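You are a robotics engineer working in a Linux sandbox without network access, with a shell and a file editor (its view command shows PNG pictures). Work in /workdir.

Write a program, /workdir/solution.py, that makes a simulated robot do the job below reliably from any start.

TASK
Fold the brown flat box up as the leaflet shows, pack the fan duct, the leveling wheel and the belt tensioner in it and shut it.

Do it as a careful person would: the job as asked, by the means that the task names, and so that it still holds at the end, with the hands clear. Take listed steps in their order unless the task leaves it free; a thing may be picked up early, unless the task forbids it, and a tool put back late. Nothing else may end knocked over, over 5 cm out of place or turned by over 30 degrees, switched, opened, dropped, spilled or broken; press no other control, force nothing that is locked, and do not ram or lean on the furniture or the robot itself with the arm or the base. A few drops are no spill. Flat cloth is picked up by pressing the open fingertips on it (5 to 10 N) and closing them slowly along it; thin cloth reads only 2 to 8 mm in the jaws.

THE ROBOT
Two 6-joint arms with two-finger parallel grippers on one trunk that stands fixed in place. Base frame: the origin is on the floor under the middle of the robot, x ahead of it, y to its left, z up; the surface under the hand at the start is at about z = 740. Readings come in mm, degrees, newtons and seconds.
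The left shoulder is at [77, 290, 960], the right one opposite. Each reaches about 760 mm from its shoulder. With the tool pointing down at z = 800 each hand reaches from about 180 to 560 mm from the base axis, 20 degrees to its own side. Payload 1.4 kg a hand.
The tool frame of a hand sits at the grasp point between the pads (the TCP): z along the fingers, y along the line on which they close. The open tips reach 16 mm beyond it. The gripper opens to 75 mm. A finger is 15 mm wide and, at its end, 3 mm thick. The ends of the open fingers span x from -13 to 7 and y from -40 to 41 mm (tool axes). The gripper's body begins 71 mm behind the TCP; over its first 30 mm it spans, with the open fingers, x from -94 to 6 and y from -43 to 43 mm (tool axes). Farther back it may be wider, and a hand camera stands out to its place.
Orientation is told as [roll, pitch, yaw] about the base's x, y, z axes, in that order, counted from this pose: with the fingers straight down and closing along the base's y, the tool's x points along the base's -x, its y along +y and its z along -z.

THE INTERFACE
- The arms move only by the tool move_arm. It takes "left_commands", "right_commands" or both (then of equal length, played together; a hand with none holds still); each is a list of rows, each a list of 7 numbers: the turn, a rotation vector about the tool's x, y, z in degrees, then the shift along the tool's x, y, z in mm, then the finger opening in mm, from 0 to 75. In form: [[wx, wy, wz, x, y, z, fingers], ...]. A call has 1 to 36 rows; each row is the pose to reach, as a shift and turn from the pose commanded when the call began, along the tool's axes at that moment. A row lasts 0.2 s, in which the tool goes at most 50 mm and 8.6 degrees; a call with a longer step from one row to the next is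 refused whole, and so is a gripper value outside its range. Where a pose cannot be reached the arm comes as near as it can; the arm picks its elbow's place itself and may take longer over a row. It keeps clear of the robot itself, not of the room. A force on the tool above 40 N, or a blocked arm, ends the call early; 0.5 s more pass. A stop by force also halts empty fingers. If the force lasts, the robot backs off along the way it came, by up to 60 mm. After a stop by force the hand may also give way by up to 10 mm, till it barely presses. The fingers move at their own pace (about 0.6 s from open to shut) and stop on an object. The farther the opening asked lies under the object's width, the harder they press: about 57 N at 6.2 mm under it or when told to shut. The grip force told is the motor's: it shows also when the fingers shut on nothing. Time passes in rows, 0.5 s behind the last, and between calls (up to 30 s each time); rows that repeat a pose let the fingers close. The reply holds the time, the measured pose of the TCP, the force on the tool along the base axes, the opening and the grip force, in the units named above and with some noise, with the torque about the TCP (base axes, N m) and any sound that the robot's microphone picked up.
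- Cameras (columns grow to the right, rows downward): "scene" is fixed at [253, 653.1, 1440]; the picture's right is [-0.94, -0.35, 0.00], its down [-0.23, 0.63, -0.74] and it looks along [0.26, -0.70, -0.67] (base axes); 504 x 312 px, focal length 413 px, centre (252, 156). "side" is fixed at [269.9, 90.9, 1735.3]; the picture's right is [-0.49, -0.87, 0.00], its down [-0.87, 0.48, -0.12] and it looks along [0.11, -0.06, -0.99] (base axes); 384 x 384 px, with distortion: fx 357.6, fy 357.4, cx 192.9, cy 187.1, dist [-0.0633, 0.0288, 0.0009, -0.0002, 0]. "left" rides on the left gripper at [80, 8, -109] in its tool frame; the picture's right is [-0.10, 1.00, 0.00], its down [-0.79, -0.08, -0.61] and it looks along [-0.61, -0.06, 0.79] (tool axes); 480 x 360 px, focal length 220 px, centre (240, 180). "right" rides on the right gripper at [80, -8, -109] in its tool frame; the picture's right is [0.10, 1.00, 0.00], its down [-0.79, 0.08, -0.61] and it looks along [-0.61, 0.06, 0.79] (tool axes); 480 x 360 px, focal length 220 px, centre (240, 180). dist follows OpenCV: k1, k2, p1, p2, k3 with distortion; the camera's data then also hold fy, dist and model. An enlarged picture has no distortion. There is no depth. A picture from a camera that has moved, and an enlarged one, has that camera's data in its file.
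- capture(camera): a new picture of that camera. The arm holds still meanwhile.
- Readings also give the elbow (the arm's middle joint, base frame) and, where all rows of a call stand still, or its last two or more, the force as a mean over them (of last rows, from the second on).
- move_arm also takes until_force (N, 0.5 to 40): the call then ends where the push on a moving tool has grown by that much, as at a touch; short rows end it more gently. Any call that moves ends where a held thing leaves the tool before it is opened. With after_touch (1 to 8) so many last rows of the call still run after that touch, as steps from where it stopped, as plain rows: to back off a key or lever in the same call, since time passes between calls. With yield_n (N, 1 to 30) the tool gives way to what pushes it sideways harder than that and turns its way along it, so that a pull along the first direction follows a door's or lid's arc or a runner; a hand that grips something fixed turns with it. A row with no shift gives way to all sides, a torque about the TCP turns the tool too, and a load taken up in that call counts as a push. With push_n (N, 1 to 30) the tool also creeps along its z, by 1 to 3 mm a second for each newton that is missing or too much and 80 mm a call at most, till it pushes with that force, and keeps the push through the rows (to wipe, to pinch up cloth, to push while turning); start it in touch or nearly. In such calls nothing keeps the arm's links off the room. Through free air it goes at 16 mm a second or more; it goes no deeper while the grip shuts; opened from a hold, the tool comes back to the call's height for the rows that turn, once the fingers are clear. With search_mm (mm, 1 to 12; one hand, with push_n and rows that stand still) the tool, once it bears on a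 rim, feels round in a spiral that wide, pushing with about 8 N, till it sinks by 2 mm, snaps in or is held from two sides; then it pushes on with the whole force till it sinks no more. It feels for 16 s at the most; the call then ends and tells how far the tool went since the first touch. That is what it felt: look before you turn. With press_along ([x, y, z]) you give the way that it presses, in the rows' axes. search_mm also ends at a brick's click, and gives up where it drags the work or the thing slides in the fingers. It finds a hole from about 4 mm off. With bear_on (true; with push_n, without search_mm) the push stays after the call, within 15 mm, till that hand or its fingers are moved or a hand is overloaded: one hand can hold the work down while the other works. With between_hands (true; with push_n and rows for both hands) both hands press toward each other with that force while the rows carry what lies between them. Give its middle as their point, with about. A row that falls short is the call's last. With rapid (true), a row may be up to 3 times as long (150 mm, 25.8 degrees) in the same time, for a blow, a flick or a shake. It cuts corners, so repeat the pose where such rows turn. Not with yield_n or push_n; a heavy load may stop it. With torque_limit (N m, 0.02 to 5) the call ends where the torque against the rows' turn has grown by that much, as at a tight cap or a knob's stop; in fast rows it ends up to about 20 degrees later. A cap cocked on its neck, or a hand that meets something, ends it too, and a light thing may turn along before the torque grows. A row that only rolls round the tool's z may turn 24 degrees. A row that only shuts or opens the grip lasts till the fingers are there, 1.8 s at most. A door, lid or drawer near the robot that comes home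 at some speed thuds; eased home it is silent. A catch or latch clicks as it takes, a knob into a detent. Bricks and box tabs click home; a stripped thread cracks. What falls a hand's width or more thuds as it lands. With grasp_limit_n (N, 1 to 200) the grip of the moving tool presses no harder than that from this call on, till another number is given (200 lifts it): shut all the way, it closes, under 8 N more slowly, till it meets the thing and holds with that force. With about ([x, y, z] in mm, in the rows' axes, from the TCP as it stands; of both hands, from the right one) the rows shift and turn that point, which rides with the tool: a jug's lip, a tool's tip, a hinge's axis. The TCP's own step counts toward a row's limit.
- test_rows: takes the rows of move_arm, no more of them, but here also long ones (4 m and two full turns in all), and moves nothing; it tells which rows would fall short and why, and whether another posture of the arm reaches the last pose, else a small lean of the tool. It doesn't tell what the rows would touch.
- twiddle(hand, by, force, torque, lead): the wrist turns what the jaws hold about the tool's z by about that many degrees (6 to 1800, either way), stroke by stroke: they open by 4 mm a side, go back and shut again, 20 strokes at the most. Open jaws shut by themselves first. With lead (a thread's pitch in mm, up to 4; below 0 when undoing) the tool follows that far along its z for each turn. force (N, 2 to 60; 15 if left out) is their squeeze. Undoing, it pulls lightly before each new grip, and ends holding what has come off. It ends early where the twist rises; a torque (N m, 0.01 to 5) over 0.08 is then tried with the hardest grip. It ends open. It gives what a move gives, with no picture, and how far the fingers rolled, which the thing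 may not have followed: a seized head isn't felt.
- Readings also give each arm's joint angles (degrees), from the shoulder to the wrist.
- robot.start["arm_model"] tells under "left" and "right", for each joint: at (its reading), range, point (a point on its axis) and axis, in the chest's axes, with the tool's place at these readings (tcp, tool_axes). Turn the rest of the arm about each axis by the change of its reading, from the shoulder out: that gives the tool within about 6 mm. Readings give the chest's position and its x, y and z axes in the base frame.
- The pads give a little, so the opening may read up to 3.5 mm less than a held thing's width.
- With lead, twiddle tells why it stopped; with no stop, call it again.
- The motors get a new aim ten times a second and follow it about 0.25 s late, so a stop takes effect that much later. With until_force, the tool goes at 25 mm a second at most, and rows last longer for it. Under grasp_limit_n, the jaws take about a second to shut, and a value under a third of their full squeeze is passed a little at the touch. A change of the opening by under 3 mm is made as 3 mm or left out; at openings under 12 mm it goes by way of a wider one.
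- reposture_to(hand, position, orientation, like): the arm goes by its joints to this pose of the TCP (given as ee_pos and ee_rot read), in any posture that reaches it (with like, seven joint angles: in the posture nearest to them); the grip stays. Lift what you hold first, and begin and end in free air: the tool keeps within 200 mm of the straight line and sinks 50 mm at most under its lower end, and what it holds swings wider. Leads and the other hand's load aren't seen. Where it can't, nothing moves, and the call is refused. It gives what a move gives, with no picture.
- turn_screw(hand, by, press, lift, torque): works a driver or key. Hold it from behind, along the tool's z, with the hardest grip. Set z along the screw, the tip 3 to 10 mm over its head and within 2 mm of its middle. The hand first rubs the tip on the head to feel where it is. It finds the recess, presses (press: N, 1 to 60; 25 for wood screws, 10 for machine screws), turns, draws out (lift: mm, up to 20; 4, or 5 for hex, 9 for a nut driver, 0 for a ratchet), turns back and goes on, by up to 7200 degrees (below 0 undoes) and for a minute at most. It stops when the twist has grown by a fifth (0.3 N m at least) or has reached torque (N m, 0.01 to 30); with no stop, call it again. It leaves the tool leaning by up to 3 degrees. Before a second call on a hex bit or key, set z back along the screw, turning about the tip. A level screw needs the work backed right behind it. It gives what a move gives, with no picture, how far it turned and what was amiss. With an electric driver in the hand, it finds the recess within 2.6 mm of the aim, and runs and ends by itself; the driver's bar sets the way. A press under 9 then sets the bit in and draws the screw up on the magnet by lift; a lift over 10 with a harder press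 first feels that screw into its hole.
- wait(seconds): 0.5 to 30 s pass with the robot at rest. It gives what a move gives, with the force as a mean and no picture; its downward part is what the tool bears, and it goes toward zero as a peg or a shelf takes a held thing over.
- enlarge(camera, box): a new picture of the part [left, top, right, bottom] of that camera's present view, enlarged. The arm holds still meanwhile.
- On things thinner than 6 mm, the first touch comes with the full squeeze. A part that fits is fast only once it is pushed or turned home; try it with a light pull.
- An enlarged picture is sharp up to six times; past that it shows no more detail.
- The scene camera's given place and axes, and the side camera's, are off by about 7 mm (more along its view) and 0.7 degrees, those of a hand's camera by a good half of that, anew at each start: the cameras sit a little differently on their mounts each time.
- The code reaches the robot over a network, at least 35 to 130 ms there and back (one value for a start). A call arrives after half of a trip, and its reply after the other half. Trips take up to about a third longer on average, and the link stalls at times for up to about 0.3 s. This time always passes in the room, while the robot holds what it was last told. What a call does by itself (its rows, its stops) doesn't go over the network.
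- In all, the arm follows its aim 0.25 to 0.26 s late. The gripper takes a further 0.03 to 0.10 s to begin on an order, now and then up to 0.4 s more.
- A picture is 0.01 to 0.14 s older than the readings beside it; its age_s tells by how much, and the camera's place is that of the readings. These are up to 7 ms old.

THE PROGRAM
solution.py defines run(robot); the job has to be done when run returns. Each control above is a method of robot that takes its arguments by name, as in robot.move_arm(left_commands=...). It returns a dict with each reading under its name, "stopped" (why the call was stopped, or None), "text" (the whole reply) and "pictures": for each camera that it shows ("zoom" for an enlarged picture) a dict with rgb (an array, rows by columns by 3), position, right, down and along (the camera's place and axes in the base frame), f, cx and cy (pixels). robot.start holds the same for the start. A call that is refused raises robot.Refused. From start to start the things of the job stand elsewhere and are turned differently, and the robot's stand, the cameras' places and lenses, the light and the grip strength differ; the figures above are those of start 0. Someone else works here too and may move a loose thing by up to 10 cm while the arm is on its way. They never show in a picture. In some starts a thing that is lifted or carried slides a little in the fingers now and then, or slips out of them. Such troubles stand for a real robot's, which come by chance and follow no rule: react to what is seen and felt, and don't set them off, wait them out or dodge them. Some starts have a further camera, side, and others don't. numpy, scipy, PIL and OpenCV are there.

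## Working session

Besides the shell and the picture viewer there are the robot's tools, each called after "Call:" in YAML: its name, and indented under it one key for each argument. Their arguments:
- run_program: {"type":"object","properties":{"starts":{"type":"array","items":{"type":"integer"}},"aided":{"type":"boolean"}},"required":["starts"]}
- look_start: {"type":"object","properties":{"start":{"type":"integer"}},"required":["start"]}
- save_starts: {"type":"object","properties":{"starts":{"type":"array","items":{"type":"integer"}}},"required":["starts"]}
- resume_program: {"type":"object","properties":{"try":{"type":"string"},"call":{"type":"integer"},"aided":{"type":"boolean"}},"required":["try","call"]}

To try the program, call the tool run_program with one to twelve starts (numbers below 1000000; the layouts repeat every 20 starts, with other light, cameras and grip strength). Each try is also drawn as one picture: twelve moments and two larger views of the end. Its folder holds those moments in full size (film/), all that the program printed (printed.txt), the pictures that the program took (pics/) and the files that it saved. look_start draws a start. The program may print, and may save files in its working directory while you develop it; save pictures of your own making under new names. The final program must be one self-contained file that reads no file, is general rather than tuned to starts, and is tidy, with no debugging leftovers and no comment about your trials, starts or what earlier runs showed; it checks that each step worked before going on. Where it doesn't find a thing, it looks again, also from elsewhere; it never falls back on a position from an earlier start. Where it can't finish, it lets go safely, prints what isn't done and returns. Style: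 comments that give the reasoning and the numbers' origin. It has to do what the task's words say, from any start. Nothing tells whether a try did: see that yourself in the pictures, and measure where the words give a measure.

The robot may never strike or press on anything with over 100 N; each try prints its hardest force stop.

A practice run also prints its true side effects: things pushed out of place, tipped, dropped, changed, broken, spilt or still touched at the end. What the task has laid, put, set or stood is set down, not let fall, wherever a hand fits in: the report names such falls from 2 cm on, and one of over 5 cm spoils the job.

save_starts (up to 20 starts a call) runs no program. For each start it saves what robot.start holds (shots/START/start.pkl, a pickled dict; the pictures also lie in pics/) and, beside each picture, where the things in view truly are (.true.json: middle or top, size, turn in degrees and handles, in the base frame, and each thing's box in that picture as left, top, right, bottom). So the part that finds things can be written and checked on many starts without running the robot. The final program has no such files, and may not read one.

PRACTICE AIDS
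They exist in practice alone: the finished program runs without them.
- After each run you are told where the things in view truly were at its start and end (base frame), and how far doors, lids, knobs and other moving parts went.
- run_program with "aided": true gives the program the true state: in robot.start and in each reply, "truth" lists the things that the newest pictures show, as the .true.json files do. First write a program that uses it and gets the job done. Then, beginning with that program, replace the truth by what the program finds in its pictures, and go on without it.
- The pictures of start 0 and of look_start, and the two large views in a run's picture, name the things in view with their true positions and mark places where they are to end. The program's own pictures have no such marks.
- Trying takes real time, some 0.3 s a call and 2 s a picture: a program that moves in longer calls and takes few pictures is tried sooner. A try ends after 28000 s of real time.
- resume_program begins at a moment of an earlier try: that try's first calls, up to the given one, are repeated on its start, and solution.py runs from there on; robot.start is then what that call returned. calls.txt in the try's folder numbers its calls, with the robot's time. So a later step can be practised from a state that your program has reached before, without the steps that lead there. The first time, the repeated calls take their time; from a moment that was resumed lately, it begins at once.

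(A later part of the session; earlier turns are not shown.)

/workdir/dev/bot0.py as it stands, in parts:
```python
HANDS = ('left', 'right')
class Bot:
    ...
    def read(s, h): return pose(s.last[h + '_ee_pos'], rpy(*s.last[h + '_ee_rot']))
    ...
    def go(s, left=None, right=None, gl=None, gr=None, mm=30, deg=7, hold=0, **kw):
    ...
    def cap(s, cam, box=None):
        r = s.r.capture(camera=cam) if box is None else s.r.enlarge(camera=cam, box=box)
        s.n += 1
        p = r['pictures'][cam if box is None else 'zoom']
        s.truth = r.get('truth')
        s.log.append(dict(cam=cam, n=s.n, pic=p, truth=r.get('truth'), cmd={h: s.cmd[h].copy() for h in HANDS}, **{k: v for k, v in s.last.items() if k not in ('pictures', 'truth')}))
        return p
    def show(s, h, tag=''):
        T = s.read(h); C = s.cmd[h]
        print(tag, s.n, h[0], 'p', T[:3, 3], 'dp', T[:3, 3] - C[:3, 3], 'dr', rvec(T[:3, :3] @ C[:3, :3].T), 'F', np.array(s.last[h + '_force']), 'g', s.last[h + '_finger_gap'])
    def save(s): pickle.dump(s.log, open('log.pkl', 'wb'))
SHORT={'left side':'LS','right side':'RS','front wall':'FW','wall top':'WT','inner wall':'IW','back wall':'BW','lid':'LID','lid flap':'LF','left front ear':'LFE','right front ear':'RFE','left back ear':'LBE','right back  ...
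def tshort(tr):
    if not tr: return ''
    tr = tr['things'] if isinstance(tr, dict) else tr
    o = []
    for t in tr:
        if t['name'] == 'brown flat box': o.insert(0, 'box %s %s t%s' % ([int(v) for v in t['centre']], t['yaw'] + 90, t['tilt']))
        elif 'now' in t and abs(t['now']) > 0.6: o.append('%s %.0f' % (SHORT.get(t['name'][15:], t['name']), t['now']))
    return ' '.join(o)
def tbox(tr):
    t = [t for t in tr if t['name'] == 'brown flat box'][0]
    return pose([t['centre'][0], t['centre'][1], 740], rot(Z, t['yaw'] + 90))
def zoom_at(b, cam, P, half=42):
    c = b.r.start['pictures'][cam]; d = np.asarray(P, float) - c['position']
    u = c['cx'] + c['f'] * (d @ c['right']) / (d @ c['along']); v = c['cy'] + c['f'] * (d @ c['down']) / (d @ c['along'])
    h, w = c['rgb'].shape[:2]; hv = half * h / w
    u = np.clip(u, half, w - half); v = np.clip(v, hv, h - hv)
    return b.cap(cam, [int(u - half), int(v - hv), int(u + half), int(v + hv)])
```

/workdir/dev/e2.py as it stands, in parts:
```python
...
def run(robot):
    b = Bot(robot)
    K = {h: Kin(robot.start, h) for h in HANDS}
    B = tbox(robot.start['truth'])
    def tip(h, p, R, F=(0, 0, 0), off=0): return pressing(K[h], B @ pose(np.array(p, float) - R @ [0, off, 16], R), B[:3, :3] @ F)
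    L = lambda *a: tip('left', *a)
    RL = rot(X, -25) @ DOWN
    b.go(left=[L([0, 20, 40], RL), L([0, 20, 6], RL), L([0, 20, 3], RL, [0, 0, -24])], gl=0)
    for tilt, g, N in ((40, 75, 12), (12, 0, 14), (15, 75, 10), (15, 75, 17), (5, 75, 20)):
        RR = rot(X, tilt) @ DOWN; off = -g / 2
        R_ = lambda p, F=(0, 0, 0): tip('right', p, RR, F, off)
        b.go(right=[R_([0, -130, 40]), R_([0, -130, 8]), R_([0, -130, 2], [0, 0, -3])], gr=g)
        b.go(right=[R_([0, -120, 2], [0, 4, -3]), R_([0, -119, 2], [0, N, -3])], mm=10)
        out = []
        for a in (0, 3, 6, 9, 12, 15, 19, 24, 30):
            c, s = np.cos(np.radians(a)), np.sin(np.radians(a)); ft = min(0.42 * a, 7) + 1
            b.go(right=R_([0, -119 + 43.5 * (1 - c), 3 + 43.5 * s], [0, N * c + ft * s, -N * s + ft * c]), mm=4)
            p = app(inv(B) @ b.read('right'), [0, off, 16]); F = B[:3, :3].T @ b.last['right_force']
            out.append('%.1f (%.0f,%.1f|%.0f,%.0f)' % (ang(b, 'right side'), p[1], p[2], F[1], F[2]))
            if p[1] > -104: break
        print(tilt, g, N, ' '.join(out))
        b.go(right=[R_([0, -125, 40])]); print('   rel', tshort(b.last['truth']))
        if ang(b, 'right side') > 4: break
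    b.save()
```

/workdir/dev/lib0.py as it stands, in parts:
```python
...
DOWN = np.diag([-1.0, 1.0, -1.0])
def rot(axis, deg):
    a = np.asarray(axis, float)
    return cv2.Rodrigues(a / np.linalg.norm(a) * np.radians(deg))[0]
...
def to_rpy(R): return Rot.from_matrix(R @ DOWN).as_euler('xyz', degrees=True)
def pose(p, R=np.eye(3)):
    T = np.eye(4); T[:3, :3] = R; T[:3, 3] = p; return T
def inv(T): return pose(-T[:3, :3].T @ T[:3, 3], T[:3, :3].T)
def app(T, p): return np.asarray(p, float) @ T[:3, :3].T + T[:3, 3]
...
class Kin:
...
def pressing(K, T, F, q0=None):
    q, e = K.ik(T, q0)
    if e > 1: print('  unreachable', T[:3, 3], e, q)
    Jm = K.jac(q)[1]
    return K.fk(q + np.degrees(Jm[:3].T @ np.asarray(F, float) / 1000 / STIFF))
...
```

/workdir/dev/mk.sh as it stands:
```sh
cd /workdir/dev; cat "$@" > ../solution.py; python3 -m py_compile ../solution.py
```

View /workdir/v/a.png

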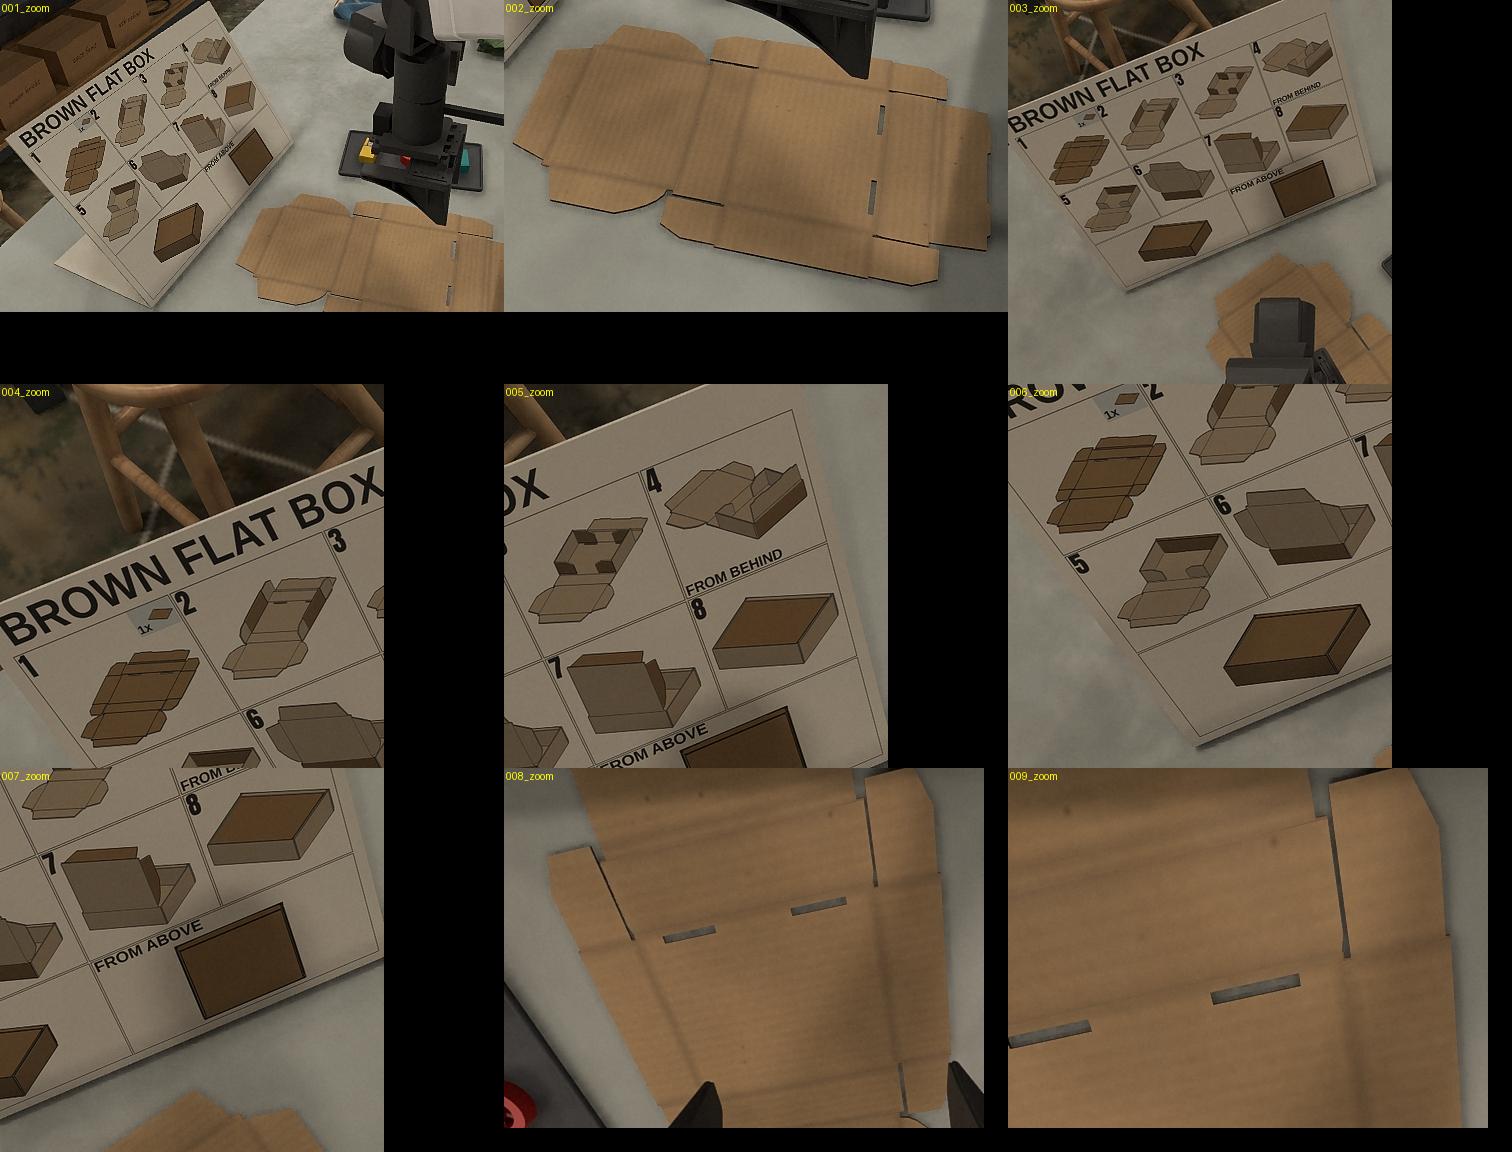

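View /workdir/runs/012_start0/film.png

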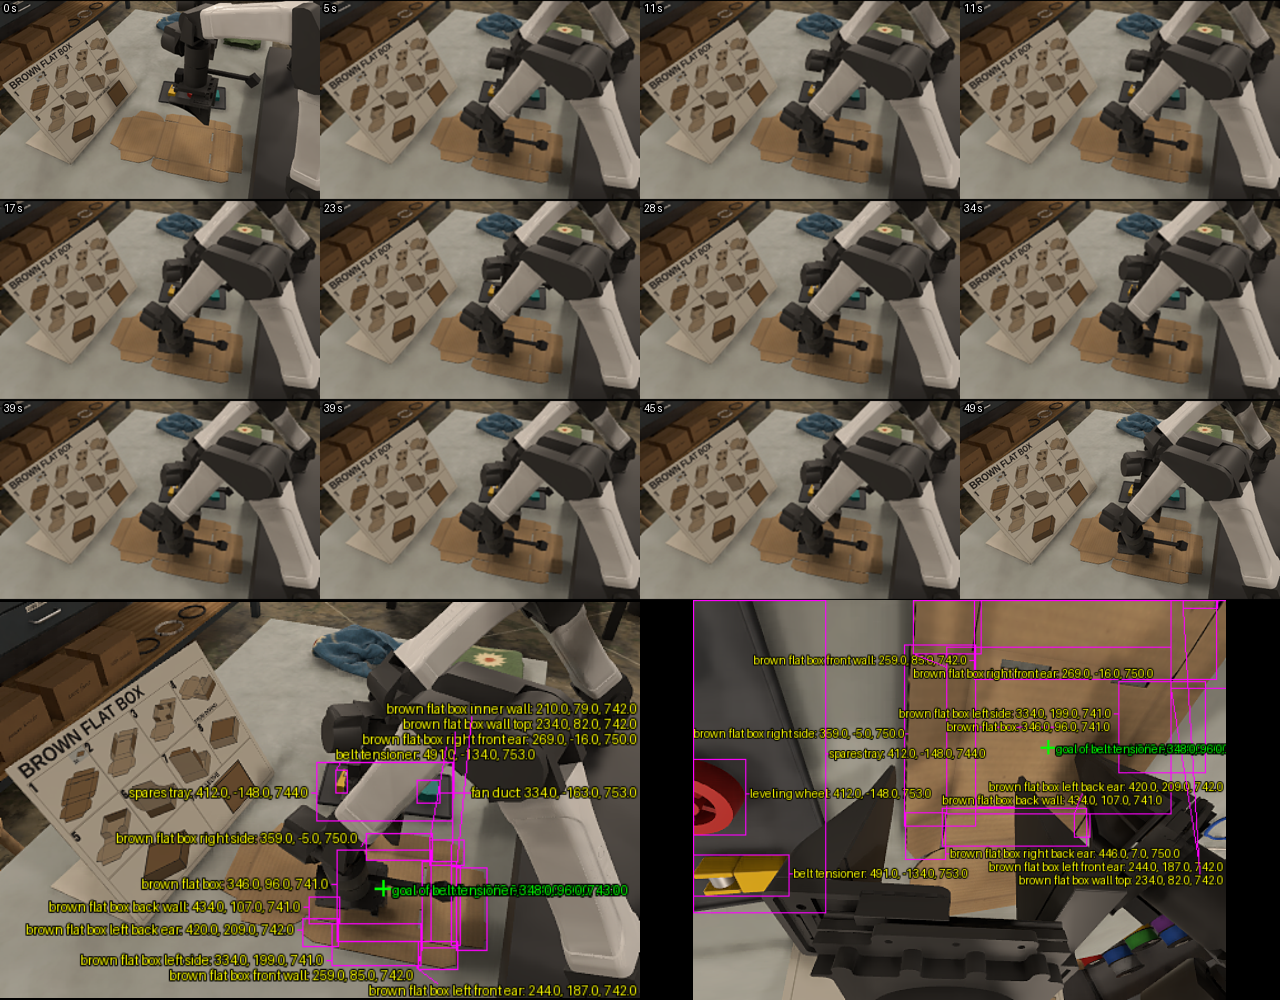

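```bash
cd /workdir/dev; cat > e3.py <<'EOF'
def ang(b, name):
    for t in b.last['truth']:
        if t['name'] == 'brown flat box ' + name: return t['now']
    return np.nan
def run(robot):
    b = Bot(robot)
    K = {h: Kin(robot.start, h) for h in HANDS}
    B = tbox(robot.start['truth'])
    def tip(h, p, R, F=(0, 0, 0), off=0): return pressing(K[h], B @ pose(np.array(p, float) - R @ [0, off, 16], R), B[:3, :3] @ F)
    L = lambda *a: tip('left', *a)
    # drag
    b.go(left=[L([0, 0, 40], DOWN), L([0, 0, 6], DOWN), L([0, 0, 3], DOWN, [0, 0, -15])], gl=75)
    b.show('left', 'pressed'); print(tshort(b.last['truth']))
    B = pose([345, 150, 740], rot(Z, 0))
    b.go(left=[L([0, 0, 3], DOWN, [0, 5, -15])], mm=10, deg=3)
    b.show('left', 'dragged'); print(tshort(b.last['truth']))
    b.go(left=[L([0, 0, 3], DOWN), L([0, 0, 40], DOWN)])
    print(tshort(b.last['truth']))
    B = tbox(b.last['truth'])
    RL = rot(X, -25) @ DOWN
    b.go(left=[L([0, 20, 40], RL)], gl=0)
    b.go(left=[L([0, 20, 6], RL), L([0, 20, 3], RL, [0, 0, -24])], gl=0)
    tilt, g, N = 15, 40, 18
    RR = rot(X, tilt) @ DOWN; off = -g / 2
    R_ = lambda p, F=(0, 0, 0): tip('right', p, RR, F, off)
    def rep(tag):
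        p = app(inv(B) @ b.read('right'), [0, off, 16]); F = B[:3, :3].T @ b.last['right_force']
        print(tag, 'a %.1f (%.0f,%.1f|%.0f,%.0f)' % (ang(b, 'right side'), p[1], p[2], F[1], F[2]), tshort(b.last['truth']), b.last['time_s'])
    b.go(right=[R_([0, -135, 60]), R_([0, -135, 8]), R_([0, -135, 0], [0, 0, -3])], gr=g)
    b.go(right=[R_([0, -122, 0], [0, 4, -3]), R_([0, -120, 0], [0, N, -3])], mm=10)
    rep('push')
    def arc(a, N):
        c, s = np.cos(np.radians(a)), np.sin(np.radians(a)); ft = min(0.42 * a, 7) + 1
        return R_([0, -120 + 43.5 * (1 - c), 3 + 43.5 * s], [0, N * c + ft * s, -N * s + ft * c])
    b.go(right=[arc(a, N) for a in (0, 5, 10, 15, 20, 25, 30)], mm=4); rep('arc')
    b.go(right=R_([0, -108, 27], [0, 12, 0]), mm=4); rep('t1')
    for y in (-98, -88, -82):
        b.go(right=R_([0, y, 27], [0, 8, 0]), mm=5); rep(y)
    b.go(right=R_([0, -125, 27]), mm=10); rep('rel')
    robot.wait(seconds=5); b.go(right=R_([0, -125, 27])); rep('rel+5')
    for y in (-74, -66, -58):
        b.go(right=[R_([0, -95, 27]), R_([0, y, 27], [0, 8, 0])], mm=8); rep(y)
        b.go(right=R_([0, -115, 27]), mm=10); rep('rel')
        if y == -74:
            b.go(right=[R_([0, -95, 27]), R_([0, y, 27], [0, 8, 0])], mm=8); rep(y)
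            robot.wait(seconds=6); b.go(right=R_([0, y, 27], [0, 8, 0])); rep('held')
            b.go(right=R_([0, -115, 27]), mm=10); rep('rel')
        if ang(b, 'right side') > 84: break
    b.go(right=R_([0, -115, 80]))
    b.go(left=[L([0, 20, 6], RL), L([0, 20, 80], RL)])
    robot.wait(seconds=10); b.go(right=R_([0, -115, 80])); rep('rel+10')
    b.cap('left'); b.cap('right')
    b.save()
EOF
sh mk.sh lib0.py bot0.py e3.py
```

```text
(no output)
```

Call:
run_program:
  starts: [0]
  aided: true

```text
start 0: the program ran to its end; ended at 78 s after 31 calls; force stops 0; side effects: none; picture: runs/013_start0/film.png
truly, at the start (base frame, mm): brown flat box middle [347.0, 92.0, 741.0], turned -83.0 degrees; fan duct middle [334.0, -163.0, 753.0], turned -74.0 degrees; brown flat box inside top [349.0, 92.0, 743.0], turned -83.0 degrees; leveling wheel middle [412.0, -148.0, 753.0], turned -80.0 degrees; belt tensioner middle [491.0, -134.0, 753.0], turned -88.0 degrees; spares tray middle [412.0, -148.0, 744.0], turned -80.0 degrees; brown flat box left side middle [335.0, 195.0, 741.0], turned to 0.0 degrees (shut 90.0, open 0.0); brown flat box front wall middle [260.0, 82.0, 741.0], turned to -0.0 degrees (shut 90.0, open 0.0); brown flat box left front ear middle [245.0, 184.0, 741.0], turned to -0.0 degrees (shut 90.0, open 0.0); brown flat box wall top middle [235.0, 79.0, 741.0], turned to -0.0 degrees (shut 90.0, open 0.0); brown flat box inner wall middle [211.0, 76.0, 741.0], turned to 0.0 degrees (shut 90.0, open 0.0); brown flat box left back ear middle [422.0, 205.0, 741.0], turned to 0.0 degrees (shut 90.0, open 0.0); brown flat box back wall middle [435.0, 103.0, 741.0], turned to -0.0 degrees (shut 90.0, open 0.0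); brown flat box right side middle [360.0, -10.0, 741.0], turned to 0.0 degrees (shut 90.0, open 0.0); brown flat box right front ear middle [270.0, -21.0, 741.0], turned to -0.0 degrees (shut 90.0, open 0.0); brown flat box right back ear middle [447.0, 1.0, 741.0], turned to 0.0 degrees (shut 90.0, open 0.0)
truly, at the end (base frame, mm): brown flat box middle [343.0, 142.0, 741.0], turned -88.0 degrees; fan duct middle [334.0, -163.0, 753.0], turned -74.0 degrees; brown flat box inside top [345.0, 142.0, 743.0], turned -88.0 degrees; leveling wheel middle [412.0, -148.0, 753.0], turned -80.0 degrees; belt tensioner middle [491.0, -134.0, 753.0], turned -88.0 degrees; brown flat box right side middle [348.0, 39.0, 743.0], turned to 4.9 degrees (shut 90.0, open 0.0); brown flat box left side middle [339.0, 245.0, 742.0], turned to 0.3 degrees (shut 90.0, open 0.0); brown flat box right back ear middle [435.0, 43.0, 743.0], turned to 0.3 degrees (shut 90.0, open 0.0); brown flat box right front ear middle [257.0, 36.0, 743.0], turned to 0.1 degrees (shut 90.0, open 0.0); brown flat box back wall middle [432.0, 146.0, 742.0], turned to 0.1 degrees (shut 90.0, open 0.0); brown flat box front wall middle [255.0, 139.0, 742.0], turned to 0.1 degrees (shut 90.0, open 0.0); brown flat box left back ear middle [427.0, 249.0, 742.0], turned to 0.3 degrees (shut 90.0, open 0.0); brown flat box wall top middle [230.0, 138.0, 742.0], turned to -0.0 degrees (shut 90.0, open 0.0); brown flat box left front ear middle [249.0, 241.0, 742.0], turned to 0.1 degrees (shut 90.0, open 0.0); brown flat box inner wall middle [206.0, 137.0, 742.0], turned to -0.0 degrees (shut 90.0, open 0.0); brown flat box lid middle [515.0, 149.0, 742.0], turned to -0.1 degrees (shut 90.0, open 0.0)
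truly, parts that move: brown flat box left side turns from 90 (shut) to 0 (open) degrees: 0 at the start, 0 to 0.3 on the way, 0.3 at the end; brown flat box front wall turns from 90 (shut) to 0 (open) degrees: -0 at the start, -0 to 0.1 on the way, 0.1 at the end; brown flat box left front ear turns from 90 (shut) to 0 (open) degrees: -0 at the start, -0 to 0.1 on the way, 0.1 at the end; brown flat box wall top turns from 90 (shut) to 0 (open) degrees: -0 at the start, -0 to -0 on the way, -0 at the end; brown flat box inner wall turns from 90 (shut) to 0 (open) degrees: 0 at the start, 0 to 0 on the way, -0 at the end; brown flat box left back ear turns from 90 (shut) to 0 (open) degrees: 0 at the start, 0 to 0.3 on the way, 0.3 at the end; brown flat box back wall turns from 90 (shut) to 0 (open) degrees: -0 at the start, -0 to 0.2 on the way, 0.1 at the end; brown flat box right side turns from 90 (shut) to 0 (open) degrees: 0 at the start, 0 to 4.9 on the way, 4.9 at the end
pressed 1 l p [347.8  93.6 758. ] dp [ 13.2 -12.7  27.8] dr [-3.5 -1.8 -0. ] F [-0.3  1.6 14.7] g 74.7
box [347, 92, 741] 7.0 t0
dragged 2 l p [346.5 147.6 756.8] dp [ 19.8 -33.4  22.9] dr [-6.9 -3.5  0.7] F [-2.1 -4.7 14.3] g 75.0
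box [345, 138, 741] 2.0 t0
box [345, 138, 741] 2.0 t0
push a -0.0 (-111,5.2|-16,2) box [344, 143, 741] 2.0 t0 14.9
arc a 4.8 (-16,67.3|-5,0) box [344, 144, 741] 2.0 t0 RS 5 18.9
t1 a 4.8 (-43,56.2|-1,0) box [344, 144, 741] 2.0 t0 RS 5 21.1
-98 a 4.8 (-54,45.8|-1,-0) box [344, 144, 741] 2.0 t0 RS 5 22.3
-88 a 4.8 (-45,46.1|-5,0) box [344, 144, 741] 2.0 t0 RS 5 23.5
-82 a 4.8 (-38,46.1|-2,-0) box [344, 144, 741] 2.0 t0 RS 5 24.5
rel a 4.9 (-124,24.6|-2,0) box [344, 144, 741] 2.0 t0 RS 5 26.9
rel+5 a 4.9 (-124,24.8|-0,-1) box [344, 144, 741] 2.0 t0 RS 5 33.3
-74 a 4.9 (-31,46.7|-6,0) box [344, 144, 741] 2.0 t0 RS 5 36.5
rel a 4.9 (-114,25.0|5,-1) box [344, 144, 741] 2.0 t0 RS 5 38.8
-74 a 4.9 (-31,46.0|-4,0) box [344, 144, 741] 2.0 t0 RS 5 41.8
held a 4.9 (-31,46.2|-1,0) box [344, 144, 741] 2.0 t0 RS 5 49.2
rel a 4.9 (-115,25.0|2,-1) box [344, 144, 741] 2.0 t0 RS 5 51.6
-66 a 4.9 (-23,45.7|-6,1) box [344, 144, 741] 2.0 t0 RS 5 54.9
rel a 4.9 (-115,25.2|4,-2) box [344, 144, 741] 2.0 t0 RS 5 57.5
-58 a 4.9 (-15,46.9|-3,-0) box [344, 144, 741] 2.0 t0 RS 5 61.0
rel a 4.9 (-115,25.1|4,-1) box [344, 144, 741] 2.0 t0 RS 5 63.7
rel+10 a 4.9 (-115,77.3|1,-1) box [343, 142, 741] 2.0 t0 RS 5 77.8
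```

```bash
cd /workdir; cat runs/013*/printed.txt
```

```text
pressed 1 l p [347.8  93.6 758. ] dp [ 13.2 -12.7  27.8] dr [-3.5 -1.8 -0. ] F [-0.3  1.6 14.7] g 74.7
box [347, 92, 741] 7.0 t0
dragged 2 l p [346.5 147.6 756.8] dp [ 19.8 -33.4  22.9] dr [-6.9 -3.5  0.7] F [-2.1 -4.7 14.3] g 75.0
box [345, 138, 741] 2.0 t0
box [345, 138, 741] 2.0 t0
push a -0.0 (-111,5.2|-16,2) box [344, 143, 741] 2.0 t0 14.9
arc a 4.8 (-16,67.3|-5,0) box [344, 144, 741] 2.0 t0 RS 5 18.9
t1 a 4.8 (-43,56.2|-1,0) box [344, 144, 741] 2.0 t0 RS 5 21.1
-98 a 4.8 (-54,45.8|-1,-0) box [344, 144, 741] 2.0 t0 RS 5 22.3
-88 a 4.8 (-45,46.1|-5,0) box [344, 144, 741] 2.0 t0 RS 5 23.5
-82 a 4.8 (-38,46.1|-2,-0) box [344, 144, 741] 2.0 t0 RS 5 24.5
rel a 4.9 (-124,24.6|-2,0) box [344, 144, 741] 2.0 t0 RS 5 26.9
rel+5 a 4.9 (-124,24.8|-0,-1) box [344, 144, 741] 2.0 t0 RS 5 33.3
-74 a 4.9 (-31,46.7|-6,0) box [344, 144, 741] 2.0 t0 RS 5 36.5
rel a 4.9 (-114,25.0|5,-1) box [344, 144, 741] 2.0 t0 RS 5 38.8
-74 a 4.9 (-31,46.0|-4,0) box [344, 144, 741] 2.0 t0 RS 5 41.8
held a 4.9 (-31,46.2|-1,0) box [344, 144, 741] 2.0 t0 RS 5 49.2
rel a 4.9 (-115,25.0|2,-1) box [344, 144, 741] 2.0 t0 RS 5 51.6
-66 a 4.9 (-23,45.7|-6,1) box [344, 144, 741] 2.0 t0 RS 5 54.9
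rel a 4.9 (-115,25.2|4,-2) box [344, 144, 741] 2.0 t0 RS 5 57.5
-58 a 4.9 (-15,46.9|-3,-0) box [344, 144, 741] 2.0 t0 RS 5 61.0
rel a 4.9 (-115,25.1|4,-1) box [344, 144, 741] 2.0 t0 RS 5 63.7
rel+10 a 4.9 (-115,77.3|1,-1) box [343, 142, 741] 2.0 t0 RS 5 77.8
```

```bash
cd /workdir/dev; cat > e3.py <<'EOF'
def ang(b, name):
    for t in b.last['truth']:
        if t['name'] == 'brown flat box ' + name: return t['now']
    return np.nan
def run(robot):
    b = Bot(robot)
    K = {h: Kin(robot.start, h) for h in HANDS}
    B = tbox(robot.start['truth'])
    def tip(h, p, R, F=(0, 0, 0), off=0): return pressing(K[h], B @ pose(np.array(p, float) - R @ [0, off, 16], R), B[:3, :3] @ F)
    L = lambda *a: tip('left', *a)
    b.go(left=[L([0, 0, 40], DOWN), L([0, 0, 6], DOWN), L([0, 0, 3], DOWN, [0, 0, -15])], gl=75)
    B = pose([345, 160, 740], rot(Z, -3))
    b.go(left=[L([0, 0, 3], DOWN, [0, 5, -15])], mm=10, deg=3)
    b.go(left=[L([0, 0, 3], DOWN), L([0, 0, 40], DOWN)])
    zoom_at(b, 'scene', [345, 150, 740], 110)
    for sg, w, h, nm, tilt, g, N in ((-1, 'right', 'left', 'right side', 10, 60, 25), (1, 'left', 'right', 'left side', 4, 75, 22)):
        B = tbox(b.last['truth']); print(tshort(b.last['truth']))
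        RH = rot(X, 28 * sg) @ DOWN; RW = rot(X, -sg * tilt) @ DOWN; off = sg * g / 2
        H = lambda p, F=(0, 0, 0): tip(h, [p[0], sg * p[1], p[2]], RH, [F[0], sg * F[1], F[2]])
        W = lambda p, F=(0, 0, 0): tip(w, [p[0], sg * p[1], p[2]], RW, [F[0], sg * F[1], F[2]], off)
        go = lambda hh=None, ww=None, gh=None, gw=None, **k: b.go(**{h: hh, w: ww, 'g' + h[0]: gh, 'g' + w[0]: gw}, **k)
        def rep(tag):
            p = app(inv(B) @ b.read(w), [0, off, 16]); F = B[:3, :3].T @ b.last[w + '_force']; Fh = B[:3, :3].T @ b.last[h + '_force']
            print(tag, '(%.0f,%.1f|%.0f,%.0f) H %.0f %.0f' % (sg * p[1], p[2], sg * F[1], F[2], sg * Fh[1], Fh[2]), tshort(b.last['truth']), b.last['time_s'])
        go(H([0, -10, 90]), W([0, 140, 90]), 0, g)
        go([H([0, -10, 6]), H([0, -10, 3], [0, 0, -29])], [W([0, 138, 8]), W([0, 138, 0], [0, 0, -4])])
        go([H([0, -10, 3], [0, 0, -29]), H([0, -10, 3], [0, N * .45, -29])], [W([0, 124, 0], [0, -4, -4]), W([0, 118, 0], [0, -N, -4])], mm=10)
        rep('push')
        def arc(a, N):
            c, s = np.cos(np.radians(a)), np.sin(np.radians(a)); ft = min(0.42 * a, 8) + 1
            return W([0, 118 - 43.5 * (1 - c), 3 + 43.5 * s], [0, -N * c - ft * s, -N * s + ft * c])
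        for a in (0, 6, 12, 18, 24, 30):
            go(None, arc(a, N), mm=6); rep(a)
            if ang(b, nm) > 45: break
        go(H([0, -10, 3], [0, 3, -29]), W([0, 108, 25], [0, -9, 0]), mm=8); rep('t1')
        if ang(b, nm) < 20: go(H([0, -10, 90]), W([0, 140, 90])); continue
        go(H([0, -10, 3], [0, 0, -29]), W([0, 130, 25]), mm=10); rep('rel')
        for y in (90, 80, 72, 64, 56):
            go(H([0, -10, 3], [0, 3, -29]), [W([0, 100, 25]), W([0, y, 25], [0, -10, 0])], mm=10); rep(y)
            go(None, W([0, 120, 25]), mm=15); rep('rel')
            if y == 80:
                go(None, [W([0, 100, 25]), W([0, y, 25], [0, -10, 0])], mm=10); rep(y)
                robot.wait(seconds=5); go(None, W([0, y, 25], [0, -10, 0])); rep('held')
                go(None, W([0, 120, 25]), mm=15); rep('rel')
            if ang(b, nm) > 80: break
        go([H([0, -10, 6]), H([0, -10, 100])], W([0, 125, 100]))
    robot.wait(seconds=10); go(H([0, -10, 100])); rep('rel+10')
    b.cap('left'); b.cap('right')
    b.save()
EOF
sh mk.sh lib0.py bot0.py e3.py
```

```text
(no output)
```

Call:
run_program:
  starts: [0]
  aided: true

```text
start 0: the program ran to its end; ended at 56 s after 30 calls; force stops 0; side effects: none; picture: runs/014_start0/film.png
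truly, at the start (base frame, mm): brown flat box middle [347.0, 92.0, 741.0], turned -83.0 degrees; fan duct middle [334.0, -163.0, 753.0], turned -74.0 degrees; brown flat box inside top [349.0, 92.0, 743.0], turned -83.0 degrees; leveling wheel middle [412.0, -148.0, 753.0], turned -80.0 degrees; belt tensioner middle [491.0, -134.0, 753.0], turned -88.0 degrees; spares tray middle [412.0, -148.0, 744.0], turned -80.0 degrees; brown flat box left side middle [335.0, 195.0, 741.0], turned to 0.0 degrees (shut 90.0, open 0.0); brown flat box front wall middle [260.0, 82.0, 741.0], turned to -0.0 degrees (shut 90.0, open 0.0); brown flat box left front ear middle [245.0, 184.0, 741.0], turned to -0.0 degrees (shut 90.0, open 0.0); brown flat box wall top middle [235.0, 79.0, 741.0], turned to -0.0 degrees (shut 90.0, open 0.0); brown flat box inner wall middle [211.0, 76.0, 741.0], turned to 0.0 degrees (shut 90.0, open 0.0); brown flat box left back ear middle [422.0, 205.0, 741.0], turned to 0.0 degrees (shut 90.0, open 0.0); brown flat box back wall middle [435.0, 103.0, 741.0], turned to -0.0 degrees (shut 90.0, open 0.0); brown flat box right side middle [360.0, -10.0, 741.0], turned to 0.0 degrees (shut 90.0, open 0.0); brown flat box right front ear middle [270.0, -21.0, 741.0], turned to -0.0 degrees (shut 90.0, open 0.0); brown flat box right back ear middle [447.0, 1.0, 741.0], turned to 0.0 degrees (shut 90.0, open 0.0)
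truly, at the end (base frame, mm): brown flat box middle [348.0, 136.0, 742.0], turned -88.0 degrees; fan duct middle [334.0, -163.0, 753.0], turned -74.0 degrees; brown flat box inside top [349.0, 136.0, 743.0], turned -88.0 degrees; leveling wheel middle [412.0, -148.0, 753.0], turned -80.0 degrees; belt tensioner middle [491.0, -134.0, 753.0], turned -88.0 degrees; brown flat box left side middle [345.0, 239.0, 742.0], turned to -0.0 degrees (shut 90.0, open 0.0); brown flat box front wall middle [259.0, 134.0, 742.0], turned to 0.1 degrees (shut 90.0, open 0.0); brown flat box back wall middle [436.0, 139.0, 742.0], turned to -0.0 degrees (shut 90.0, open 0.0); brown flat box left back ear middle [432.0, 241.0, 742.0], turned to 0.5 degrees (shut 90.0, open 0.0); brown flat box left front ear middle [254.0, 236.0, 742.0], turned to 0.0 degrees (shut 90.0, open 0.0); brown flat box wall top middle [234.0, 133.0, 742.0], turned to 0.0 degrees (shut 90.0, open 0.0); brown flat box right side middle [351.0, 33.0, 742.0], turned to 0.1 degrees (shut 90.0, open 0.0); brown flat box inner wall middle [210.0, 132.0, 742.0], turned to 0.0 degrees (shut 90.0, open 0.0); brown flat box right front ear middle [260.0, 31.0, 742.0], turned to 0.2 degrees (shut 90.0, open 0.0); brown flat box right back ear middle [438.0, 36.0, 742.0], turned to 0.4 degrees (shut 90.0, open 0.0); brown flat box lid middle [519.0, 141.0, 742.0], turned to -0.0 degrees (shut 90.0, open 0.0)
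truly, parts that move: brown flat box left side turns from 90 (shut) to 0 (open) degrees: 0 at the start, 0 to 0.3 on the way, -0 at the end; brown flat box front wall turns from 90 (shut) to 0 (open) degrees: -0 at the start, -0 to 0.1 on the way, 0.1 at the end; brown flat box left front ear turns from 90 (shut) to 0 (open) degrees: -0 at the start, -0 to -0 on the way, 0 at the end; brown flat box wall top turns from 90 (shut) to 0 (open) degrees: -0 at the start, -0 to -0 on the way, 0 at the end; brown flat box inner wall turns from 90 (shut) to 0 (open) degrees: 0 at the start, 0 to 0 on the way, 0 at the end; brown flat box left back ear turns from 90 (shut) to 0 (open) degrees: 0 at the start, 0 to 0.5 on the way, 0.5 at the end; brown flat box back wall turns from 90 (shut) to 0 (open) degrees: -0 at the start, -0 to 0.1 on the way, -0 at the end; brown flat box right side turns from 90 (shut) to 0 (open) degrees: 0 at the start, 0 to 0.2 on the way, 0.1 at the end
mm and 1.0 degrees)')]
0 (21,48.9|8,-2) H -5 3 box [347, 165, 741] 0.0 t0 20.5
  ! 9 None [('right hand out of reach, approached as far as the arm can', 'row 1 (row 1: the arm would meet the other arm; short by 5.0 mm and 1.0 degrees)')]
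6 (21,49.0|7,-2) H -5 3 box [347, 165, 741] 0.0 t0 21.3
  ! 10 None [('right hand out of reach, approached as far as the arm can', 'row 1 (row 1: the arm would meet the other arm; short by 6.0 mm and 1.0 degrees)')]
12 (21,49.0|8,-2) H -5 2 box [347, 165, 741] 0.0 t0 22.1
  ! 11 None [('right hand out of reach, approached as far as the arm can', 'row 1 (row 1: the arm would meet the other arm; short by 6.0 mm and 1.0 degrees)')]
18 (21,49.0|8,-3) H -5 3 box [347, 165, 741] 0.0 t0 22.9
  ! 12 None [('right hand out of reach, approached as far as the arm can', 'row 1 (row 1: the arm would meet the other arm; short by 6.0 mm and 1.0 degrees)')]
24 (21,49.0|8,-0) H -5 2 box [347, 165, 741] 0.0 t0 23.7
  ! 13 None [('right hand out of reach, approached as far as the arm can', 'row 1 (row 1: the arm would meet the other arm; short by 5.0 mm and 1.0 degrees)')]
30 (21,49.0|7,-1) H -4 4 box [347, 165, 741] 0.0 t0 24.5
t1 (26,53.9|3,-2) H -7 29 box [347, 165, 741] 0.0 t0 26.7
box [345, 166, 741] 0.0 t0
  ! 18 stopped in row 6 (left hand): the arm was blocked (arm near the other arm); the commanded pose is now the measured one []
push (127,0.3|0,0) H -0 1 box [345, 166, 742] 0.0 t0 33.9
0 (79,2.5|12,-0) H -6 4 box [347, 140, 741] 1.0 t0 37.5
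6 (78,3.3|10,-6) H -7 5 box [347, 138, 741] 1.0 t0 38.4
12 (77,3.4|11,-6) H -7 4 box [348, 138, 741] 1.0 t0 39.2
  ! 22 None [('left hand out of reach, approached as far as the arm can', 'row 1 (row 1: the arm would meet the other arm; short by 3.0 mm and 0.0 degrees)')]
18 (76,3.4|10,-7) H -6 5 box [348, 137, 742] 1.0 t0 40.0
  ! 23 None [('left hand out of reach, approached as far as the arm can', 'row 1 (row 1: the arm would meet the other arm; short by 6.0 mm and 1.0 degrees)')]
24 (76,3.6|11,-7) H -7 5 box [348, 137, 742] 1.0 t0 40.8
  ! 24 None [('left hand out of reach, approached as far as the arm can', 'row 1 (row 1: the arm would meet the other arm; short by 6.0 mm and 1.0 degrees)')]
30 (76,3.6|12,-6) H -7 5 box [348, 137, 742] 1.0 t0 41.5
  ! 25 stopped in row 3 (left hand): the arm was blocked (hand on the other arm); the commanded pose is now the measured one []
t1 (79,3.1|-0,-1) H -0 1 box [348, 136, 742] 2.0 t0 42.7
rel+10 (135,88.5|-0,-1) H -2 -2 box [348, 136, 742] 2.0 t0 55.5
```

```bash
cd /workdir; cat runs/014*/printed.txt
```

```text
box [345, 148, 741] 1.0 t0
  ! 7 stopped in row 18 (left hand): the arm was blocked (hand on something outside); the commanded pose is now the measured one []
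push (124,3.0|-0,-0) H -1 1 box [345, 148, 741] 1.0 t0 14.7
  ! 8 None [('right hand out of reach, approached as far as the arm can', 'row 26 (row 26: the arm would meet the other arm; short by 4.0 mm and 1.0 degrees)')]
0 (21,48.9|8,-2) H -5 3 box [347, 165, 741] 0.0 t0 20.5
  ! 9 None [('right hand out of reach, approached as far as the arm can', 'row 1 (row 1: the arm would meet the other arm; short by 5.0 mm and 1.0 degrees)')]
6 (21,49.0|7,-2) H -5 3 box [347, 165, 741] 0.0 t0 21.3
  ! 10 None [('right hand out of reach, approached as far as the arm can', 'row 1 (row 1: the arm would meet the other arm; short by 6.0 mm and 1.0 degrees)')]
12 (21,49.0|8,-2) H -5 2 box [347, 165, 741] 0.0 t0 22.1
  ! 11 None [('right hand out of reach, approached as far as the arm can', 'row 1 (row 1: the arm would meet the other arm; short by 6.0 mm and 1.0 degrees)')]
18 (21,49.0|8,-3) H -5 3 box [347, 165, 741] 0.0 t0 22.9
  ! 12 None [('right hand out of reach, approached as far as the arm can', 'row 1 (row 1: the arm would meet the other arm; short by 6.0 mm and 1.0 degrees)')]
24 (21,49.0|8,-0) H -5 2 box [347, 165, 741] 0.0 t0 23.7
  ! 13 None [('right hand out of reach, approached as far as the arm can', 'row 1 (row 1: the arm would meet the other arm; short by 5.0 mm and 1.0 degrees)')]
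30 (21,49.0|7,-1) H -4 4 box [347, 165, 741] 0.0 t0 24.5
t1 (26,53.9|3,-2) H -7 29 box [347, 165, 741] 0.0 t0 26.7
box [345, 166, 741] 0.0 t0
  ! 18 stopped in row 6 (left hand): the arm was blocked (arm near the other arm); the commanded pose is now the measured one []
push (127,0.3|0,0) H -0 1 box [345, 166, 742] 0.0 t0 33.9
0 (79,2.5|12,-0) H -6 4 box [347, 140, 741] 1.0 t0 37.5
6 (78,3.3|10,-6) H -7 5 box [347, 138, 741] 1.0 t0 38.4
12 (77,3.4|11,-6) H -7 4 box [348, 138, 741] 1.0 t0 39.2
  ! 22 None [('left hand out of reach, approached as far as the arm can', 'row 1 (row 1: the arm would meet the other arm; short by 3.0 mm and 0.0 degrees)')]
18 (76,3.4|10,-7) H -6 5 box [348, 137, 742] 1.0 t0 40.0
  ! 23 None [('left hand out of reach, approached as far as the arm can', 'row 1 (row 1: the arm would meet the other arm; short by 6.0 mm and 1.0 degrees)')]
24 (76,3.6|11,-7) H -7 5 box [348, 137, 742] 1.0 t0 40.8
  ! 24 None [('left hand out of reach, approached as far as the arm can', 'row 1 (row 1: the arm would meet the other arm; short by 6.0 mm and 1.0 degrees)')]
30 (76,3.6|12,-6) H -7 5 box [348, 137, 742] 1.0 t0 41.5
  ! 25 stopped in row 3 (left hand): the arm was blocked (hand on the other arm); the commanded pose is now the measured one []
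t1 (79,3.1|-0,-1) H -0 1 box [348, 136, 742] 2.0 t0 42.7
rel+10 (135,88.5|-0,-1) H -2 -2 box [348, 136, 742] 2.0 t0 55.5
```

```bash
cd /workdir; cat > dev/q.py <<'EOF'
exec(open('/workdir/dev/lib0.py').read())
import sys
L=pickle.load(open(sys.argv[1]+'/log.pkl','rb'))
for i in map(int,sys.argv[2:]):
    l=L[i]; print(i,l['text'][:1500]); 
    for h in ('left','right'): print(h,'cmd',l['cmd'][h][:3,3],to_rpy(l['cmd'][h][:3,:3]))
EOF
python3 dev/q.py runs/014_start0 5 6; cat runs/014_start0/calls.txt | head -20
```

```text
5 time_s: 10.6
left_ee_pos: [340.0, 170.6, 751.7]
left_ee_rot: [-26.2, 0.2, 0.5]
left_force: [1.0, 1.8, 27.1]
left_ft_torque: [-0.02, 0.0, -0.07]
left_finger_gap: 0.0
left_grip_force: 43.7
left_joint angles: [9.8, 34.9, 0.0, 122.0, 18.3, 64.2, 11.4]
left_elbow: [229.1, 270.9, 1176.0]
right_ee_pos: [346.4, 33.2, 762.4]
right_ee_rot: [9.4, -0.1, 1.0]
right_force: [-0.4, -0.2, 5.6]
right_ft_torque: [-0.11, -0.01, -0.01]
right_finger_gap: 60.0
right_grip_force: 0.1
right_joint angles: [42.9, 50.9, 0.0, 82.9, 39.9, 83.1, 42.3]
right_elbow: [225.0, -147.0, 1127.3]
left joints allow a turn about the tool's z of: [130.0, -110.0]
right joints allow a turn about the tool's z of: [70.0, -160.0]
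chest position: [-0.2, -0.0, 960.0]
chest axes: [[1.0, 0.0, 0.0003], [0.0, 1.0, 0.0001], [-0.0003, -0.0001, 1.0]]
left cmd [314.3 204.  706.3] [-15.5   3.3  -0.8]
right cmd [342.7  29.  748.5] [8.1 0.7 1. ]
6 time_s: 14.7
left_ee_pos: [338.8, 167.0, 757.8]
left_ee_rot: [-28.8, 1.7, 0.9]
left_force: [0.7, 1.2, 1.3]
left_ft_torque: [-0.1, 0.08, 0.0]
left_finger_gap: 0.0
left_grip_force: 44.0
left_joint angles: [9.1, 35.0, 0.0, 121.3, 19.8, 61.4, 11.5]
left_elbow: [228.8, 273.1, 1175.9]
right_ee_pos: [339.8, 51.4, 763.0]
right_ee_rot: [8.0, 0.4, 2.2]
right_force: [0.3, 0.2, -0.2]
right_ft_torque: [-0.09, -0.02, 0.03]
right_finger_gap: 60.0
right_grip_force: 0.0
right_joint angles: [45.3, 53.6, 0.0, 77.3, 43.8, 83.9, 43.5]
right_elbow: [223.0, -135.0, 1117.0]
left joints allow a turn about the tool's z of: [130.0, -110.0]
right joints allow a turn about the tool's z of: [70.0, -170.0]
chest position: [0.1, 0.1, 960.0]
chest axes: [[1.0, 0.0, 0.0], [0.0, 1.0, 0.0], [0.0, 0.0, 1.0]]
stops so far: 1
stopped in row 18 (left hand): the arm was blocked (hand on something outside); the commanded pose is now the measured one
left cmd [320.1 169.1 716. ] [-23.3   2.3  -1.7]
right cmd [343.6 179.3 820.3] [35.2 -6.4  4.5]
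1 2.6 s move_arm
2 5.0 s move_arm
3 6.4 s move_arm
4 6.4 s enlarge
5 8.7 s move_arm
6 10.6 s move_arm
7 14.7 s move_arm
8 20.5 s move_arm
9 21.3 s move_arm
10 22.1 s move_arm
11 22.9 s move_arm
12 23.7 s move_arm
13 24.5 s move_arm
14 26.7 s move_arm
15 28.4 s move_arm
16 29.7 s move_arm
17 32.1 s move_arm
18 33.9 s move_arm
19 37.5 s move_arm
20 38.4 s move_arm
```

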